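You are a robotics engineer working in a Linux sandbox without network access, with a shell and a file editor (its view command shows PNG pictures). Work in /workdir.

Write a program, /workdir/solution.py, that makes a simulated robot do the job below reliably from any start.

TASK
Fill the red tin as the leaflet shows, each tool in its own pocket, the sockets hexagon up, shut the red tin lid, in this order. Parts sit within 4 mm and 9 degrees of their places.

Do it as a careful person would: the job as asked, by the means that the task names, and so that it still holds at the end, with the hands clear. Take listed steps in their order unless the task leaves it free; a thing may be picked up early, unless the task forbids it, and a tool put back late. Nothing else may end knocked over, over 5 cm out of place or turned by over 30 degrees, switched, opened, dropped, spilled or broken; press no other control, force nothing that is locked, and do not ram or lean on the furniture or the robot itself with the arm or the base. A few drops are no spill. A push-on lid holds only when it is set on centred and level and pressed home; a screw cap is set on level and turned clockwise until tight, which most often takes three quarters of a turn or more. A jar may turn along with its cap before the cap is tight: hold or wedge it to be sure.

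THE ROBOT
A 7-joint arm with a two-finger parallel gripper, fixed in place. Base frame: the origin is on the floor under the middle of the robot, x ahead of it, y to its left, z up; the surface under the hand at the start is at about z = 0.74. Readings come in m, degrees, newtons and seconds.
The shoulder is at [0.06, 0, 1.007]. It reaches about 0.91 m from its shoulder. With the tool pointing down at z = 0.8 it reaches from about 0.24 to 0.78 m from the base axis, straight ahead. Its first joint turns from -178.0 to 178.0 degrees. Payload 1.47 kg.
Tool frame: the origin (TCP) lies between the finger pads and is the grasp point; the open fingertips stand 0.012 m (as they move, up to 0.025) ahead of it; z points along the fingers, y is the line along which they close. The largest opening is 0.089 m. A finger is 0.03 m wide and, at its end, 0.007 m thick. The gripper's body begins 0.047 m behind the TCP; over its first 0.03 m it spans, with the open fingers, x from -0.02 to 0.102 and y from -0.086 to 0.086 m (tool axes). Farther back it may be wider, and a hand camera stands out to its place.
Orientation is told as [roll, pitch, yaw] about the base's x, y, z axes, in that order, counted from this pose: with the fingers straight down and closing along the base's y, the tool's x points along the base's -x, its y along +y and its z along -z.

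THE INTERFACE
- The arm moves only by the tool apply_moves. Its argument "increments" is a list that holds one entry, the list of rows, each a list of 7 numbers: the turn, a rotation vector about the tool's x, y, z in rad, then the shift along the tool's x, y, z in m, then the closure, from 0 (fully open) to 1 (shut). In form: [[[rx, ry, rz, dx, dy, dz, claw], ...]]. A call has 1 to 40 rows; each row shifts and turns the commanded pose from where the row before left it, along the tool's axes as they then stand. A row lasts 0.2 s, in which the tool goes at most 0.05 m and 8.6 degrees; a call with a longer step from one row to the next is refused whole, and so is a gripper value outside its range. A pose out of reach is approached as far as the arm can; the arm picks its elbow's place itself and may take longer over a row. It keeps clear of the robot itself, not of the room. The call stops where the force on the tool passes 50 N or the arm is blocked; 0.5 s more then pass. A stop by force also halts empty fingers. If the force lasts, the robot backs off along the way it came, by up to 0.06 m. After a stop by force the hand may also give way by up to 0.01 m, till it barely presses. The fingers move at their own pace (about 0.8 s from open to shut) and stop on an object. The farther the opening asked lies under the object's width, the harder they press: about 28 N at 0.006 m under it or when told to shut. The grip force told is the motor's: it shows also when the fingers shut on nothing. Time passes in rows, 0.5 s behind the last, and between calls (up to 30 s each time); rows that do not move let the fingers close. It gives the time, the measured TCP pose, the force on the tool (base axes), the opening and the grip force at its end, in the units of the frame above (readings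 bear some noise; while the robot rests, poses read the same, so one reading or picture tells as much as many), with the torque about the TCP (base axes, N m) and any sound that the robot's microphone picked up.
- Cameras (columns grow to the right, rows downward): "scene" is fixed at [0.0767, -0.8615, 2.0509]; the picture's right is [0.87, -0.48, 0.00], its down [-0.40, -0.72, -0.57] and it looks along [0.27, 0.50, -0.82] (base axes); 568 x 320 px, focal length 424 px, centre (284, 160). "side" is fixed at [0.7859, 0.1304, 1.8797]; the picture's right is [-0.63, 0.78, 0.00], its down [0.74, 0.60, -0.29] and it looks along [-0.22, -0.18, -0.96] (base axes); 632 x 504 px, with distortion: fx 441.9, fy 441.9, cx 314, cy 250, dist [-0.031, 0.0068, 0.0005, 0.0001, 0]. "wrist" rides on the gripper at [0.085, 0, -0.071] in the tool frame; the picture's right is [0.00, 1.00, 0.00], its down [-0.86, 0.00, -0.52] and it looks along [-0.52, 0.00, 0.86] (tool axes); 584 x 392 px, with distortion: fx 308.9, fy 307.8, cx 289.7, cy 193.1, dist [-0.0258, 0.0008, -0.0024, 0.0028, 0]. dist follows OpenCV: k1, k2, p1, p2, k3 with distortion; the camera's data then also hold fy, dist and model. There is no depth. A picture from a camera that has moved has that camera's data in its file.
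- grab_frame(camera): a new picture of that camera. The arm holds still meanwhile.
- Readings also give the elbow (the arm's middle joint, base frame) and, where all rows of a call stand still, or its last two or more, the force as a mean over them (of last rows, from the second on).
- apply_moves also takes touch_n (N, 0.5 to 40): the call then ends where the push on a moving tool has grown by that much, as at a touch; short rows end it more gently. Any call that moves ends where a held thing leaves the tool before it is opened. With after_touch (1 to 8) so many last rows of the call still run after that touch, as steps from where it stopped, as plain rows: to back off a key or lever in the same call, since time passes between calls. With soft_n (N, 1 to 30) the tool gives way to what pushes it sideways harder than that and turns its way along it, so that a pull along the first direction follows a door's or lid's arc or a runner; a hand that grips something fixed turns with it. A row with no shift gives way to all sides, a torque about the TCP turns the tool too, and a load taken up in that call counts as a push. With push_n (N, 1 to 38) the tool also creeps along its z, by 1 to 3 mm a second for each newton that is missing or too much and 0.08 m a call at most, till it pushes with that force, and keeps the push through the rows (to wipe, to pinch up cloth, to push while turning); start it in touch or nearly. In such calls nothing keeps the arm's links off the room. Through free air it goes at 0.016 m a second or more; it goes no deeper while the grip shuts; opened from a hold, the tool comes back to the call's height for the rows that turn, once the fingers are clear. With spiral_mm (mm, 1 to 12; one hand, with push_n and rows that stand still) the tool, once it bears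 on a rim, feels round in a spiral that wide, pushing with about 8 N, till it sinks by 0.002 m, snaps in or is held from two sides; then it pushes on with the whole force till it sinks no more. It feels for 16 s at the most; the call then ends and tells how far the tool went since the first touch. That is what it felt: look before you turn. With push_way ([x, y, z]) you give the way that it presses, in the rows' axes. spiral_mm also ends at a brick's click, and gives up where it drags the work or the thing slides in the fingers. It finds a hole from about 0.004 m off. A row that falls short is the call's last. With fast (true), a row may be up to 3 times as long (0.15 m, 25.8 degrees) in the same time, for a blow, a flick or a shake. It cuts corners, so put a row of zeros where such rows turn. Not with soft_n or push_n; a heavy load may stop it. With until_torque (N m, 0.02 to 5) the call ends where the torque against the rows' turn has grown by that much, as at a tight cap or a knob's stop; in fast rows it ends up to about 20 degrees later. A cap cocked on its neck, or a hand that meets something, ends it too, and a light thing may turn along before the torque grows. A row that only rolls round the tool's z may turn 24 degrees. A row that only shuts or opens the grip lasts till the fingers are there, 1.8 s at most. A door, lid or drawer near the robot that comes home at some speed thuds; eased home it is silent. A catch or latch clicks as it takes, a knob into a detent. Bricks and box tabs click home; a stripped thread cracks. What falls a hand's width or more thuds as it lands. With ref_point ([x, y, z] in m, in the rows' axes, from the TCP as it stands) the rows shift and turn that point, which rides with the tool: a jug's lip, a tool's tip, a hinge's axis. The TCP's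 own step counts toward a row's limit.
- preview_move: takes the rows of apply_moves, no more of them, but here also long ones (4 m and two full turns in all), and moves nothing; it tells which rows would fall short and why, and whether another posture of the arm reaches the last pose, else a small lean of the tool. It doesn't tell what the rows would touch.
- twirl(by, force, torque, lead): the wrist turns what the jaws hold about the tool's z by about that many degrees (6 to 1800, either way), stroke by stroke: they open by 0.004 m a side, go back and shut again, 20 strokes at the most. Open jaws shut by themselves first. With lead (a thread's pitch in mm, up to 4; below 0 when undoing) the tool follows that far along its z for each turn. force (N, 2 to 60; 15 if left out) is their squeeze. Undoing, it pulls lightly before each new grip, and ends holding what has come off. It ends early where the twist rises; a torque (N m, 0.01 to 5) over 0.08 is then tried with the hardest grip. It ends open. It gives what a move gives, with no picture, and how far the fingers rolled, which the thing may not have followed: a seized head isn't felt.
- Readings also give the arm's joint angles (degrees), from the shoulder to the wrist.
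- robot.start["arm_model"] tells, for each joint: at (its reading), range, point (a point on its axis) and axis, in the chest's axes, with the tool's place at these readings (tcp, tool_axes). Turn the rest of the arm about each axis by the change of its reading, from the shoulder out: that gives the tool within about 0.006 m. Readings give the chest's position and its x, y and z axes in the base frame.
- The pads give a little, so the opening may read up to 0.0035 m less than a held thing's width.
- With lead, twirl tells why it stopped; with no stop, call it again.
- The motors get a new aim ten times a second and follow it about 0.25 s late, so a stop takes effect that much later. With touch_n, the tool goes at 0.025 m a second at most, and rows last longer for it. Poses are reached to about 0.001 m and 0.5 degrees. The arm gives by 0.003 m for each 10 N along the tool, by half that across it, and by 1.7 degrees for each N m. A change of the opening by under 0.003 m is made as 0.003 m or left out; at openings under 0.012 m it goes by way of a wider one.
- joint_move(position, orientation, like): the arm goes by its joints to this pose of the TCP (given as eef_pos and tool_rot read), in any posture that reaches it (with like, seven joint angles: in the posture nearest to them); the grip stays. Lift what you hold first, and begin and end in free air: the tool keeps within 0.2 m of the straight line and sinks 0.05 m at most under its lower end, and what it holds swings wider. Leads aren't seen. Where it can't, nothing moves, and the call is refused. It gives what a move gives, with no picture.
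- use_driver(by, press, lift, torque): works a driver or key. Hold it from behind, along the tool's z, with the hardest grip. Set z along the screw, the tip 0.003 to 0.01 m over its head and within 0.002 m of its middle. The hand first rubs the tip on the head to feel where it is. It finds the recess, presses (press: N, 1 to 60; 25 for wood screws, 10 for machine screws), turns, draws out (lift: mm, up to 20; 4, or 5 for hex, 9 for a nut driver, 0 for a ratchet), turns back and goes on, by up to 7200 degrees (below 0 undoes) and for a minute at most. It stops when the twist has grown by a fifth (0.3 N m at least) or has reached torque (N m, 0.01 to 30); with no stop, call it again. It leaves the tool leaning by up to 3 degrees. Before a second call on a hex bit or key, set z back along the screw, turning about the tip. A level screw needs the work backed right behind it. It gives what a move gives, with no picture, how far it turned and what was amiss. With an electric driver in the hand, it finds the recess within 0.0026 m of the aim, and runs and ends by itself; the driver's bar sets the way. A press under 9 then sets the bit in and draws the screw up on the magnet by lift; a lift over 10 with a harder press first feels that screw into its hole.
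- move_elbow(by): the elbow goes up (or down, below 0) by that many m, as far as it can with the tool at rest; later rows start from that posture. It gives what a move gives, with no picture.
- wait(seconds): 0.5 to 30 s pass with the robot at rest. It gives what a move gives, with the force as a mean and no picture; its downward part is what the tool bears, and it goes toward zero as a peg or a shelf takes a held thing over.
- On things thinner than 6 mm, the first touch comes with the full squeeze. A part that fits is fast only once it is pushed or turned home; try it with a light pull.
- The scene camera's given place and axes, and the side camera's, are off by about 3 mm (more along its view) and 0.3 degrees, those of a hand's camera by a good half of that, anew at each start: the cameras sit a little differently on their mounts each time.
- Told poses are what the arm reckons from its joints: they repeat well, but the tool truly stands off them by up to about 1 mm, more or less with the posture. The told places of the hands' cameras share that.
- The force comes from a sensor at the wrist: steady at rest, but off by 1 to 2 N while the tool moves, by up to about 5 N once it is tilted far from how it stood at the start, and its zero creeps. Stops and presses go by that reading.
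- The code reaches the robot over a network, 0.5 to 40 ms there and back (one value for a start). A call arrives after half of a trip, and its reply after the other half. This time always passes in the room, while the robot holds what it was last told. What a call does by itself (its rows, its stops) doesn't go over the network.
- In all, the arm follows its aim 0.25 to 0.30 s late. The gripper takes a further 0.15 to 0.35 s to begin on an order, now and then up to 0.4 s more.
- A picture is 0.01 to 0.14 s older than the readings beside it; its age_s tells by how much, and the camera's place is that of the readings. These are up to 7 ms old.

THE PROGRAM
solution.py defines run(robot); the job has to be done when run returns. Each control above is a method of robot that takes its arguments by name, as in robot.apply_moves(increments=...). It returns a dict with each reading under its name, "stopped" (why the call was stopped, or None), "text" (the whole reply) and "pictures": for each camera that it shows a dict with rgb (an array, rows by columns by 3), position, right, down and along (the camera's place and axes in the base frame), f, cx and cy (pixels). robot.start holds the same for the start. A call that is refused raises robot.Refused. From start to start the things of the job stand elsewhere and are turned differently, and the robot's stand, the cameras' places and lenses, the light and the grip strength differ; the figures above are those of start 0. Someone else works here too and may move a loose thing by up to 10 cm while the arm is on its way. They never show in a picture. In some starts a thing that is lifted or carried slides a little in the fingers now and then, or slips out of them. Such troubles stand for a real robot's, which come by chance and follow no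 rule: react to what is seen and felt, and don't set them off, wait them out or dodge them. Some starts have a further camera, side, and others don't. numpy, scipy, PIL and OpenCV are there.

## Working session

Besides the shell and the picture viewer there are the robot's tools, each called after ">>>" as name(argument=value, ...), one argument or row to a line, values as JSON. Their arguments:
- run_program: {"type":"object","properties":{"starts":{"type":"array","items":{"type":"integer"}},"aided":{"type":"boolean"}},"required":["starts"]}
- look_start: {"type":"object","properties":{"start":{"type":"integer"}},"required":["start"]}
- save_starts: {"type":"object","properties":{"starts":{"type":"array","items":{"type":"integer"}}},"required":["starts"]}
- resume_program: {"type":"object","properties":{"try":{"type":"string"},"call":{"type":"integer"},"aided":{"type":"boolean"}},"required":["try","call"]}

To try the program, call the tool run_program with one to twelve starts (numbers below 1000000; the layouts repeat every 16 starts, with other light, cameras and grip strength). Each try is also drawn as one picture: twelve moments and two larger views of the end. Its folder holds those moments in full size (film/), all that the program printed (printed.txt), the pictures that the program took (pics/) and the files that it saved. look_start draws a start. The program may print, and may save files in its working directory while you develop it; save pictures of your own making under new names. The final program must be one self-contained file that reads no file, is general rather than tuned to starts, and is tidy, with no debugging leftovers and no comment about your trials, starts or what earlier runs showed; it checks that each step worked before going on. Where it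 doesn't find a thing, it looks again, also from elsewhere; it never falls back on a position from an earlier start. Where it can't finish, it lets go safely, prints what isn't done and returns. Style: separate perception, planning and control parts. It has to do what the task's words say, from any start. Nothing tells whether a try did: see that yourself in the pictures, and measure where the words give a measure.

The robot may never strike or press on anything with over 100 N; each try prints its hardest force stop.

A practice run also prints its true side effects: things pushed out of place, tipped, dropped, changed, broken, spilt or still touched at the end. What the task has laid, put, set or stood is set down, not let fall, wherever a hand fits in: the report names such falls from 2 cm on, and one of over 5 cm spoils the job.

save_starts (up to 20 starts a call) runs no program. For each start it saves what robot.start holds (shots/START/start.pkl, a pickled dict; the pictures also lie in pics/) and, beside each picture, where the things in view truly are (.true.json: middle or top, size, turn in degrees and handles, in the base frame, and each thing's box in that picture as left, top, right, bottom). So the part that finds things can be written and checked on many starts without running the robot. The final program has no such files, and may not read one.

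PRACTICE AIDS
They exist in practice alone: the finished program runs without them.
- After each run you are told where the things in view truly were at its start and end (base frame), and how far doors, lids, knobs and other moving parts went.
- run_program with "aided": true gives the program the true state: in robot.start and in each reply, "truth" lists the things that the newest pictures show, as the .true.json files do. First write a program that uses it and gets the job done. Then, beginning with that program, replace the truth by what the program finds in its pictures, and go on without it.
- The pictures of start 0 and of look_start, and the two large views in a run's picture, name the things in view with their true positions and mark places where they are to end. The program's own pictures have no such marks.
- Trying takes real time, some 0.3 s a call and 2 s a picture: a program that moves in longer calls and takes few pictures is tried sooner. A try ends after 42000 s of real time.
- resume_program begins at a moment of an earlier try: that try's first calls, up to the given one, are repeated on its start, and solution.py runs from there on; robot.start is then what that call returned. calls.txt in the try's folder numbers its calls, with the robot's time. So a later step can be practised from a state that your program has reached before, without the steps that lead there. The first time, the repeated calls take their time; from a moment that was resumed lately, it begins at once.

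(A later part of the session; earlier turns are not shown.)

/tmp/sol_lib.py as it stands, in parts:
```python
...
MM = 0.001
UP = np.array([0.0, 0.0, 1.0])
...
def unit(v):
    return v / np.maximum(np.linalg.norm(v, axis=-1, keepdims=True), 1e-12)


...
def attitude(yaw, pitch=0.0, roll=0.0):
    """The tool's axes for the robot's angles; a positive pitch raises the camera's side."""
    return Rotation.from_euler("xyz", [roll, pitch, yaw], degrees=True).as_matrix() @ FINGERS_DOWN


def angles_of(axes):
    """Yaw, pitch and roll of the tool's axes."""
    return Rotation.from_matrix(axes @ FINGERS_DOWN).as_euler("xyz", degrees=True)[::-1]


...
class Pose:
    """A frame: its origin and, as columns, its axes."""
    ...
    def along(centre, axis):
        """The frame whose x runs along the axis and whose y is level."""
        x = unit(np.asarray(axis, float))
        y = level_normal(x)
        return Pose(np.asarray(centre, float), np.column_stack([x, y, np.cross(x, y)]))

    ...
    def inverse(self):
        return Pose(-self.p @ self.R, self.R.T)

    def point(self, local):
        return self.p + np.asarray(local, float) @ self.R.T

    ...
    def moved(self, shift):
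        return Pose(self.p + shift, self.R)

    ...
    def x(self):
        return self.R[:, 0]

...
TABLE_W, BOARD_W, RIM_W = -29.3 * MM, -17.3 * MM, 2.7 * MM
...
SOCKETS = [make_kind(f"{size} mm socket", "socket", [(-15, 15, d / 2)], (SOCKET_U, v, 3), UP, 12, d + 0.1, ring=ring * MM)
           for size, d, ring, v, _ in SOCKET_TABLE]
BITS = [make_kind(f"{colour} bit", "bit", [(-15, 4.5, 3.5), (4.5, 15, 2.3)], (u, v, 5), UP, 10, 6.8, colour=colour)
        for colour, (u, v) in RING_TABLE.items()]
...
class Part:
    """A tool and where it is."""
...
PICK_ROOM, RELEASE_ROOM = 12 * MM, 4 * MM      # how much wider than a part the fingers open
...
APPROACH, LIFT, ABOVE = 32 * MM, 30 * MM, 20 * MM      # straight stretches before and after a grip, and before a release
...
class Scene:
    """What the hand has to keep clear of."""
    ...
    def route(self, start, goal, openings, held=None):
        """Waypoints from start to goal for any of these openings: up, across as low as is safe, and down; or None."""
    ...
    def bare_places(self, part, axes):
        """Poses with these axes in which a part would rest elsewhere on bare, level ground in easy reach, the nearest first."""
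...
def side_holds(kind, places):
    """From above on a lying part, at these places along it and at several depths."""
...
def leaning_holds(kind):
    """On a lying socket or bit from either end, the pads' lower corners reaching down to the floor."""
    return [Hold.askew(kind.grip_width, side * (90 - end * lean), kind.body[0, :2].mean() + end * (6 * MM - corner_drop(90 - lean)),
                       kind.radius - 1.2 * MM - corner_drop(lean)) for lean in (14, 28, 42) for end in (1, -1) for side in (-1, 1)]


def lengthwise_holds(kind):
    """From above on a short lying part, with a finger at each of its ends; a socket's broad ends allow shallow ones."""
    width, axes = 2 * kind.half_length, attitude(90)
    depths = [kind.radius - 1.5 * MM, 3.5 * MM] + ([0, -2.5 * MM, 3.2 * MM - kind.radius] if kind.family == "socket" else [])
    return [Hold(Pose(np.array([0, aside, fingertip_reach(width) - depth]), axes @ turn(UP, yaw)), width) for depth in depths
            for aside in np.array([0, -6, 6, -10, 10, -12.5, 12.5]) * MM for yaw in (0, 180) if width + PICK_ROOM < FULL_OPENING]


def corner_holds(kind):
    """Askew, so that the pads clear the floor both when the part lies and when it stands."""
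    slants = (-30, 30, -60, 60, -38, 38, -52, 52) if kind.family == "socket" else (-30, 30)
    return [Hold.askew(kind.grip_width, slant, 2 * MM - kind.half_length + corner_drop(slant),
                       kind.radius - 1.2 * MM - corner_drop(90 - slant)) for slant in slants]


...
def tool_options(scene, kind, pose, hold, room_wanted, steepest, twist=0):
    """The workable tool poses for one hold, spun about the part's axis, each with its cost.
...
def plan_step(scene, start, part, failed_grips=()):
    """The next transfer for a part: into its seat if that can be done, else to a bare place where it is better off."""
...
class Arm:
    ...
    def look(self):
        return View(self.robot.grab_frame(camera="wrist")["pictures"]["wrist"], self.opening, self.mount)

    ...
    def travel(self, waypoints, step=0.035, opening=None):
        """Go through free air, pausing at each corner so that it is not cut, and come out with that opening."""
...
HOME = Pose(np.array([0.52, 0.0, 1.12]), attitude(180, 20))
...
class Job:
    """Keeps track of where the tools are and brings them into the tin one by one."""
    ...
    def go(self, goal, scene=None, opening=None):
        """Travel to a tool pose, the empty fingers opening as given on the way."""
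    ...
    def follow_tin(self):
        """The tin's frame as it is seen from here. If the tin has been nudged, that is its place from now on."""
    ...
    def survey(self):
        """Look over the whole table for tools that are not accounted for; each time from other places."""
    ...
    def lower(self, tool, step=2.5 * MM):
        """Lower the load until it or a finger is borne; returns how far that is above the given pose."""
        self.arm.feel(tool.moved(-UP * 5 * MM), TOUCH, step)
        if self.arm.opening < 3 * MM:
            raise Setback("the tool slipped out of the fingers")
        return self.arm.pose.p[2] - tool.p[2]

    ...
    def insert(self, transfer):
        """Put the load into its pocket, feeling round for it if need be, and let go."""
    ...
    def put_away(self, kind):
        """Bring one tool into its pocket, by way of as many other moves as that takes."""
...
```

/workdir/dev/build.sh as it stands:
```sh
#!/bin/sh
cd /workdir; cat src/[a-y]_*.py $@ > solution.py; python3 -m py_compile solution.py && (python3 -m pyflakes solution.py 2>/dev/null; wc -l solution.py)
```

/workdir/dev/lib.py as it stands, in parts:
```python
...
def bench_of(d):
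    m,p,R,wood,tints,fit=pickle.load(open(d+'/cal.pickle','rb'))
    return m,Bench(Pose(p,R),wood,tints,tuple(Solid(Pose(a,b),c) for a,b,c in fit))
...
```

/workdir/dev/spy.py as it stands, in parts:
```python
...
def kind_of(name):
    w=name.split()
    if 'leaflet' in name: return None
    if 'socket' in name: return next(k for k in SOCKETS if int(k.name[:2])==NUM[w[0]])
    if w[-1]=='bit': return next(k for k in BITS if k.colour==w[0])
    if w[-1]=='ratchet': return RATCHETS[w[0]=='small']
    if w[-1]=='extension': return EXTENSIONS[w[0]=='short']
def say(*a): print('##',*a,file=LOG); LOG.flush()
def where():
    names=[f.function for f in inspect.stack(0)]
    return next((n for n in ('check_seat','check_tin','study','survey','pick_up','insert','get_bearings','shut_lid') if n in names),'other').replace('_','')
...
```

>>> run_program(
  starts=[190],
  aided=true,
)

```text
start 190: the program ran to its end; ended at 474 s after 225 calls; force stops 0; side effects: none; picture: runs/043_start190/film.png
truly, at the start (base frame, m): twenty-two millimetre chrome socket middle [0.65, 0.076, 0.767], turned 156.0 degrees; nineteen millimetre chrome socket middle [0.423, -0.025, 0.755], turned 73.0 degrees; seventeen millimetre chrome socket middle [0.459, 0.05, 0.767], turned 26.0 degrees; fifteen millimetre chrome socket middle [0.745, 0.045, 0.767], turned -85.0 degrees; fourteen millimetre chrome socket middle [0.49, 0.22, 0.755], turned -165.0 degrees; thirteen millimetre chrome socket middle [0.417, -0.071, 0.755], turned -41.0 degrees; twelve millimetre chrome socket middle [0.745, 0.114, 0.767], turned -98.0 degrees; eleven millimetre chrome socket middle [0.596, 0.037, 0.767], turned -58.0 degrees; ten millimetre chrome socket middle [0.441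, 0.214, 0.755], turned 124.0 degrees; red cross bit middle [0.692, 0.033, 0.769], turned -90.0 degrees; yellow hex bit middle [0.692, 0.153, 0.769], turned -90.0 degrees; green star bit middle [0.692, 0.063, 0.769], turned -90.0 degrees; blue flat bit middle [0.692, 0.003, 0.769], turned -90.0 degrees; orange square bit middle [0.692, 0.093, 0.769], turned -90.0 degrees; white triangle bit middle [0.692, 0.123, 0.769], turned -90.0 degrees; large knurled ratchet middle [0.581, -0.382, 0.771], turned 0.0 degrees
truly, at the end (base frame, m): twenty-two millimetre chrome socket middle [0.65, 0.076, 0.767], turned 156.0 degrees; nineteen millimetre chrome socket middle [0.423, -0.025, 0.755], turned 73.0 degrees; seventeen millimetre chrome socket middle [0.459, 0.05, 0.767], turned 26.0 degrees; fifteen millimetre chrome socket middle [0.745, 0.045, 0.767], turned -85.0 degrees; fourteen millimetre chrome socket middle [0.49, 0.22, 0.755], turned -165.0 degrees; thirteen millimetre chrome socket middle [0.417, -0.071, 0.755], turned -41.0 degrees; twelve millimetre chrome socket middle [0.745, 0.114, 0.767], turned -98.0 degrees; eleven millimetre chrome socket middle [0.596, 0.037, 0.767], turned -58.0 degrees; ten millimetre chrome socket middle [0.441, 0.214, 0.755], turned 124.0 degrees; blue flat bit middle [0.692, 0.003, 0.769], turned -90.0 degrees; large knurled ratchet middle [0.581, -0.382, 0.771], turned 0.0 degrees; small knurled ratchet middle [0.569, -0.434, 0.772], turned 0.0 degrees; long chrome extension middle [0.567, -0.477, 0.765], turned 0.0 degrees; short chrome extension middle [0.484, -0.541, 0.758], turned 88.0 degrees; red tin lid middle [0.703, -0.182, 0.822], turned to 130.0 degrees (shut 0.0, open 130.0); red tin middle [0.555, -0.182, 0.762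], turned -90.0 degrees
truly, parts that move: red tin lid turns from 0 (shut) to 130 (open) degrees: 130 at the start, 130 to 130 on the way, 130 at the end
0 mean [-0.04 -0.14 -0.04 -0.14  0.09 -0.14] rms [0.35 0.38 0.35 0.38 0.38 0.34]
1 mean [-0.2  -0.08  0.27 -0.03  0.18  0.1 ] rms [0.45 0.29 0.48 0.44 0.45 0.49]
2 mean [-0.21 -0.15  0.1   0.14  0.26  0.19] rms [0.31 0.43 0.4  0.37 0.32 0.42]
```

```bash
cd /workdir && cat > dev/bias.py <<'E'
import sys,re; sys.path.insert(0,'/workdir/dev')
from lib import *
R=[]
for f in sorted(glob.glob('runs/0[2-9]*/log.txt')):
    if f<'runs/'+sys.argv[1]: continue
    cur=None
    for l in open(f):
        if l.startswith('## plan_step'):
            cur=None
            if l.split()[2]=='SEAT' and sys.argv[2] in l[:40]: cur=dict(f=f,t=[],name=l.split()[3],yaw=float(re.search(r'place \[ *(\S+)',l)[1]),pick=None,sh=[])
        elif cur is not None:
            m=re.search(r"touch_n': [\d.]+} t \S+ (\[.*?\]) (\[.*?\])",l)
            if m and "touch_n': 12" not in l:
                p,r=eval(m[1]),eval(m[2]); foot=Pose(np.array(p),attitude(r[2],r[1],r[0])).point((0,0,.038))
                if cur['pick'] is None: cur['pick']=foot
                else: cur['t'].append(foot)
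            elif l.startswith('## relocate_tin'): cur['rel']=np.array(l.split('[')[1].split(']')[0].split(),float)
            elif l.startswith('## in_its_seat') or 'SETBACK' in l:
                if cur['t'] and 'in_its_seat check' in l: R.append(cur)
                cur=None
for lo,hi in ((-135,-45),(45,135),(135,200),(-200,-135)):
    S=[c for c in R if lo<c['yaw']<hi]; T=[c for c in S if len(c['t'])>1]
    if len(T)<2: continue
    d=np.array([(c['t'][-1]-c['t'][0])[:2]*1e3 for c in T])
    print(lo,hi,len(S),'missed',len(T),'last-first',d.mean(0),d.std(0),'rel',np.mean([c['rel'] for c in S],0),np.std([c['rel'] for c in S],0),'rel of missed',np.mean([c['rel'] for c in T],0))
import collections
c=collections.defaultdict(list)
for r in R: c[r['name']].append(len(r['t'])>1)
print({k:round(np.mean(v),2) for k,v in c.items()})
E
python3 dev/bias.py 024 bit; python3 dev/bias.py 024 socket
```

```text
-135 -45 191 missed 70 last-first [-0.7   0.47] [0.71 0.51] rel [-0.02 -0.06  0.  ] [0.26 0.18 0.21] rel of missed [ 0.07 -0.06 -0.03]
45 135 144 missed 56 last-first [-0.41  0.36] [0.89 0.55] rel [-0.22 -0.37  0.13] [0.32 0.25 0.19] rel of missed [-0.2  -0.43  0.13]
{'red': np.float64(0.39), 'yellow': np.float64(0.41), 'green': np.float64(0.38), 'blue': np.float64(0.36), 'orange': np.float64(0.3), 'white': np.float64(0.42)}
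-135 -45 240 missed 35 last-first [-0.68  0.37] [0.51 0.58] rel [ 0.03 -0.01 -0.  ] [0.23 0.28 0.33] rel of missed [ 0.05 -0.08 -0.01]
45 135 290 missed 33 last-first [-0.33 -0.05] [0.58 0.68] rel [-0.02  0.06 -0.16] [0.29 0.34 0.37] rel of missed [ 0.04  0.12 -0.1 ]
{'22': np.float64(0.09), '19': np.float64(0.27), '17': np.float64(0.15), '15': np.float64(0.08), '14': np.float64(0.1), '13': np.float64(0.06), '12': np.float64(0.11), '11': np.float64(0.17), '10': np.float64(0.08)}
```

```bash
cd /workdir && cat >> dev/bias.py <<'E'
K={k.name.split()[0]:k for k in BITS+SOCKETS}
for lo,hi in ((-135,-45),(45,135)):
    rows={'first ok':[],'first missed':[],'second ok':[]}
    for c in R:
        d=os.path.dirname(c['f'])
        if not(lo<c['yaw']<hi and os.path.exists(d+'/cal.pickle')) or abs(abs(c['yaw'])-90)>1: continue
        tin=cal(d)[1]; aim=tin.point(K[c['name']].seat.p)+c['rel']*MM
        rows['first ok' if len(c['t'])==1 else 'first missed'].append((c['t'][0]-aim)[:2]*1e3)
        if len(c['t'])==2: rows['second ok'].append((c['t'][1]-aim)[:2]*1e3)
    for k,v in rows.items(): print(lo,k,len(v),np.mean(v,0),np.std(v,0))
E
python3 dev/bias.py 024 bit | tail -6; python3 dev/bias.py 024 socket | tail -6
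```

```text
-135 first ok 117 [ 0.25 -0.18] [0.29 0.63]
-135 first missed 66 [ 0.62 -0.21] [0.56 0.6 ]
-135 second ok 61 [-0.08  0.28] [0.31 0.67]
45 first ok 86 [0.4 0. ] [0.33 0.63]
45 first missed 54 [0.58 0.03] [0.66 0.63]
45 second ok 49 [0.11 0.4 ] [0.33 0.62]
-135 first ok 205 [ 0.3  -0.13] [0.37 0.88]
-135 first missed 35 [ 0.59 -0.27] [0.38 1.04]
-135 second ok 31 [-0.12  0.15] [0.29 0.76]
45 first ok 256 [ 0.3  -0.03] [0.4  0.56]
45 first missed 32 [ 0.33 -0.  ] [0.49 0.54]
45 second ok 28 [0.02 0.05] [0.3  0.59]
```

```bash
cd /workdir && cat > dev/scen_probe.py <<'E'

PIC_LIMIT=330
RNG=np.random.default_rng(int(_time.time()))
_insert=Job.insert
def insert(s,transfer):
    arm,kind=s.arm,s.held.kind; step=(1.0,2.5)[BITS.index(kind)%2]*MM
    s.go(transfer.place.moved(UP*ABOVE)); goal=s.follow_tin()@(s.tin.inverse()@transfer.goal)
    place=transfer.place.moved(goal.p-(transfer.place@s.held.pose).p)
    def tilt():
        arm.look(); return next(t['tilt'] for n,t in SPY[0].truth.items() if kind_of(n) is kind)
    t0=tilt()
    for i in range(9):
        off=np.r_[RNG.uniform(-1,1,2),0]*MM
        arm.travel([place.moved(off+UP*(kind.sink+4*MM))],0.012)
        short=s.lower(place.moved(off),step)
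        arm.travel([Pose(np.r_[arm.aim.p[:2],place.p[2]+kind.sink+4*MM],arm.aim.R)],0.012); arm.travel([transfer.place.moved(UP*ABOVE)],0.012)
        t1=tilt(); say('PROBE',kind.colour,round(angles_of(place.R)[0]),step*1e3,*np.round(off[:2]*1e3,2),round(short*1e3,1),t0,t1); t0=t1
    _insert(s,transfer)
Job.insert=insert
def fill(s):
    s.survey()
    for kind in BITS: s.put_away(kind)
Job.fill=fill
E
dev/build.sh dev/spy.py dev/scen_probe.py
```

```text
2237 solution.py
```

>>> run_program(
  starts=[185,186,191],
  aided=true,
)

```text
start 185: the program ran to its end; ended at 755 s after 515 calls; force stops 0; side effects: none; picture: runs/044_start185/film.png
truly, at the start (base frame, m): twenty-two millimetre chrome socket middle [0.726, 0.247, 0.755], turned 123.0 degrees; nineteen millimetre chrome socket middle [0.534, 0.144, 0.767], turned -84.0 degrees; seventeen millimetre chrome socket middle [0.559, 0.193, 0.767], turned -90.0 degrees; fifteen millimetre chrome socket middle [0.626, 0.039, 0.767], turned -102.0 degrees; fourteen millimetre chrome socket middle [0.458, 0.249, 0.755], turned 169.0 degrees; thirteen millimetre chrome socket middle [0.411, 0.107, 0.755], turned -35.0 degrees; twelve millimetre chrome socket middle [0.583, 0.237, 0.755], turned 147.0 degrees; eleven millimetre chrome socket middle [0.661, 0.084, 0.767], turned -19.0 degrees; ten millimetre chrome socket middle [0.463, 0.286, 0.755], turned -146.0 degrees; red cross bit middle [0.692, 0.083, 0.769], turned -90.0 degrees; yellow hex bit middle [0.692, 0.203, 0.769], turned -90.0 degrees; green star bit middle [0.692, 0.113, 0.769], turned -90.0 degrees; blue flat bit middle [0.692, 0.053, 0.769], turned -90.0 degrees; orange square bit middle [0.692, 0.143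, 0.769], turned -90.0 degrees; white triangle bit middle [0.692, 0.173, 0.769], turned -90.0 degrees; large knurled ratchet middle [0.581, -0.332, 0.771], turned 0.0 degrees
truly, at the end (base frame, m): twenty-two millimetre chrome socket middle [0.726, 0.247, 0.755], turned 123.0 degrees; nineteen millimetre chrome socket middle [0.534, 0.144, 0.767], turned -84.0 degrees; seventeen millimetre chrome socket middle [0.559, 0.193, 0.767], turned -90.0 degrees; fifteen millimetre chrome socket middle [0.626, 0.039, 0.767], turned -102.0 degrees; fourteen millimetre chrome socket middle [0.458, 0.249, 0.755], turned 169.0 degrees; thirteen millimetre chrome socket middle [0.411, 0.107, 0.755], turned -35.0 degrees; twelve millimetre chrome socket middle [0.583, 0.237, 0.755], turned 147.0 degrees; eleven millimetre chrome socket middle [0.661, 0.084, 0.767], turned -19.0 degrees; ten millimetre chrome socket middle [0.463, 0.286, 0.755], turned -146.0 degrees; red cross bit middle [0.571, -0.21, 0.774], turned -90.0 degrees; yellow hex bit middle [0.57, -0.233, 0.774], turned -93.0 degrees; green star bit middle [0.57, -0.258, 0.774], turned -88.0 degrees; blue flat bit middle [0.538, -0.209, 0.774], turned -91.0 degrees; orange square bit middle [0.538, -0.234, 0.774], turned -88.0 degrees; white triangle bit middle [0.539, -0.257, 0.774], turned -89.0 degrees; large knurled ratchet middle [0.581, -0.332, 0.771], turned 0.0 degrees
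truly, parts that move: red tin lid turns from 0 (shut) to 130 (open) degrees: 130 at the start, 130 to 130 on the way, 130 at the end
Not in the tin: 22 mm socket, 19 mm socket, 17 mm socket, 15 mm socket, 14 mm socket, 13 mm socket, 12 mm socket, 11 mm socket, 10 mm socket, large ratchet, small ratchet, long extension, short extension
The lid is not shut.

start 186: the program ran to its end; ended at 2069 s after 1193 calls; force stops 0; side effects: none; picture: runs/044_start186/film.png
truly, at the start (base frame, m): twenty-two millimetre chrome socket middle [0.782, 0.161, 0.767], turned 140.0 degrees; nineteen millimetre chrome socket middle [0.508, 0.071, 0.767], turned 72.0 degrees; seventeen millimetre chrome socket middle [0.609, 0.193, 0.767], turned -90.0 degrees; fifteen millimetre chrome socket middle [0.786, 0.077, 0.767], turned -44.0 degrees; fourteen millimetre chrome socket middle [0.547, 0.241, 0.755], turned 107.0 degrees; thirteen millimetre chrome socket middle [0.597, 0.043, 0.767], turned 118.0 degrees; twelve millimetre chrome socket middle [0.707, 0.165, 0.767], turned 88.0 degrees; eleven millimetre chrome socket middle [0.62, 0.084, 0.767], turned 5.0 degrees; ten millimetre chrome socket middle [0.476, 0.133, 0.755], turned -29.0 degrees; red cross bit middle [0.742, 0.083, 0.769], turned -90.0 degrees; yellow hex bit middle [0.742, 0.203, 0.769], turned -90.0 degrees; green star bit middle [0.742, 0.113, 0.769], turned -90.0 degrees; blue flat bit middle [0.742, 0.053, 0.769], turned -90.0 degrees; orange square bit middle [0.742, 0.143, 0.769], turned -90.0 degrees; white triangle bit middle [0.742, 0.173, 0.769], turned -90.0 degrees; large knurled ratchet middle [0.631, -0.332, 0.771], turned 0.0 degrees
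truly, at the end (base frame, m): twenty-two millimetre chrome socket middle [0.782, 0.161, 0.767], turned 140.0 degrees; nineteen millimetre chrome socket middle [0.508, 0.071, 0.767], turned 72.0 degrees; fifteen millimetre chrome socket middle [0.786, 0.077, 0.767], turned -44.0 degrees; fourteen millimetre chrome socket middle [0.547, 0.241, 0.755], turned 107.0 degrees; thirteen millimetre chrome socket middle [0.597, 0.043, 0.767], turned 118.0 degrees; twelve millimetre chrome socket middle [0.707, 0.165, 0.767], turned 88.0 degrees; eleven millimetre chrome socket middle [0.62, 0.084, 0.767], turned 5.0 degrees; ten millimetre chrome socket middle [0.476, 0.133, 0.755], turned -29.0 degrees; red cross bit middle [0.62, -0.209, 0.774], turned -90.0 degrees; blue flat bit middle [0.588, -0.21, 0.774], turned -91.0 degrees; orange square bit middle [0.588, -0.234, 0.774], turned -90.0 degrees; white triangle bit middle [0.557, -0.26, 0.772], turned 177.0 degrees; large knurled ratchet middle [0.631, -0.332, 0.771], turned 0.0 degrees; small knurled ratchet middle [0.619, -0.384, 0.772], turned 0.0 degrees; long chrome extension middle [0.617, -0.426, 0.765], turned 0.0 degrees; short chrome extension middle [0.597, -0.538, 0.747], turned -22.0 degrees
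truly, parts that move: red tin lid turns from 0 (shut) to 130 (open) degrees: 130 at the start, 130 to 130 on the way, 130 at the end
Not in the tin: 22 mm socket, 19 mm socket, 17 mm socket, 15 mm socket, 14 mm socket, 13 mm socket, 12 mm socket, 11 mm socket, 10 mm socket, white bit, large ratchet, small ratchet, long extension, short extension
The lid is not shut.

start 191: the program ran to its end; ended at 782 s after 505 calls; force stops 0; side effects: none; picture: runs/044_start191/film.png
truly, at the start (base frame, m): twenty-two millimetre chrome socket middle [0.743, 0.266, 0.767], turned -15.0 degrees; nineteen millimetre chrome socket middle [0.463, 0.093, 0.767], turned -78.0 degrees; seventeen millimetre chrome socket middle [0.438, 0.051, 0.755], turned -94.0 degrees; fifteen millimetre chrome socket middle [0.6, 0.111, 0.767], turned -54.0 degrees; fourteen millimetre chrome socket middle [0.477, 0.32, 0.755], turned 10.0 degrees; thirteen millimetre chrome socket middle [0.436, 0.149, 0.755], turned -60.0 degrees; twelve millimetre chrome socket middle [0.591, 0.29, 0.755], turned -35.0 degrees; eleven millimetre chrome socket middle [0.757, 0.093, 0.767], turned 74.0 degrees; ten millimetre chrome socket middle [0.491, 0.26, 0.767], turned -4.0 degrees; red cross bit middle [0.692, 0.133, 0.769], turned -90.0 degrees; yellow hex bit middle [0.692, 0.253, 0.769], turned -90.0 degrees; green star bit middle [0.692, 0.163, 0.769], turned -90.0 degrees; blue flat bit middle [0.692, 0.103, 0.769], turned -90.0 degrees; orange square bit middle [0.692, 0.193, 0.769], turned -90.0 degrees; white triangle bit middle [0.692, 0.223, 0.769], turned -90.0 degrees; large knurled ratchet middle [0.581, -0.282, 0.771], turned 0.0 degrees
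truly, at the end (base frame, m): twenty-two millimetre chrome socket middle [0.743, 0.266, 0.767], turned -15.0 degrees; nineteen millimetre chrome socket middle [0.463, 0.093, 0.767], turned -78.0 degrees; seventeen millimetre chrome socket middle [0.438, 0.051, 0.755], turned -94.0 degrees; fifteen millimetre chrome socket middle [0.6, 0.111, 0.767], turned -54.0 degrees; fourteen millimetre chrome socket middle [0.477, 0.32, 0.755], turned 10.0 degrees; thirteen millimetre chrome socket middle [0.436, 0.149, 0.755], turned -60.0 degrees; twelve millimetre chrome socket middle [0.591, 0.29, 0.755], turned -35.0 degrees; eleven millimetre chrome socket middle [0.757, 0.093, 0.767], turned 74.0 degrees; ten millimetre chrome socket middle [0.491, 0.26, 0.767], turned -4.0 degrees; red cross bit middle [0.57, -0.159, 0.774], turned -93.0 degrees; yellow hex bit middle [0.57, -0.184, 0.774], turned -90.0 degrees; green star bit middle [0.57, -0.207, 0.774], turned -96.0 degrees; blue flat bit middle [0.538, -0.16, 0.774], turned -89.0 degrees; orange square bit middle [0.538, -0.184, 0.774], turned -89.0 degrees; white triangle bit middle [0.538, -0.207, 0.774], turned -89.0 degrees; large knurled ratchet middle [0.581, -0.282, 0.771], turned 0.0 degrees
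truly, parts that move: red tin lid turns from 0 (shut) to 130 (open) degrees: 130 at the start, 130 to 130 on the way, 130 at the end
Not in the tin: 22 mm socket, 19 mm socket, 17 mm socket, 15 mm socket, 14 mm socket, 13 mm socket, 12 mm socket, 11 mm socket, 10 mm socket, large ratchet, small ratchet, long extension, short extension
The lid is not shut.
```

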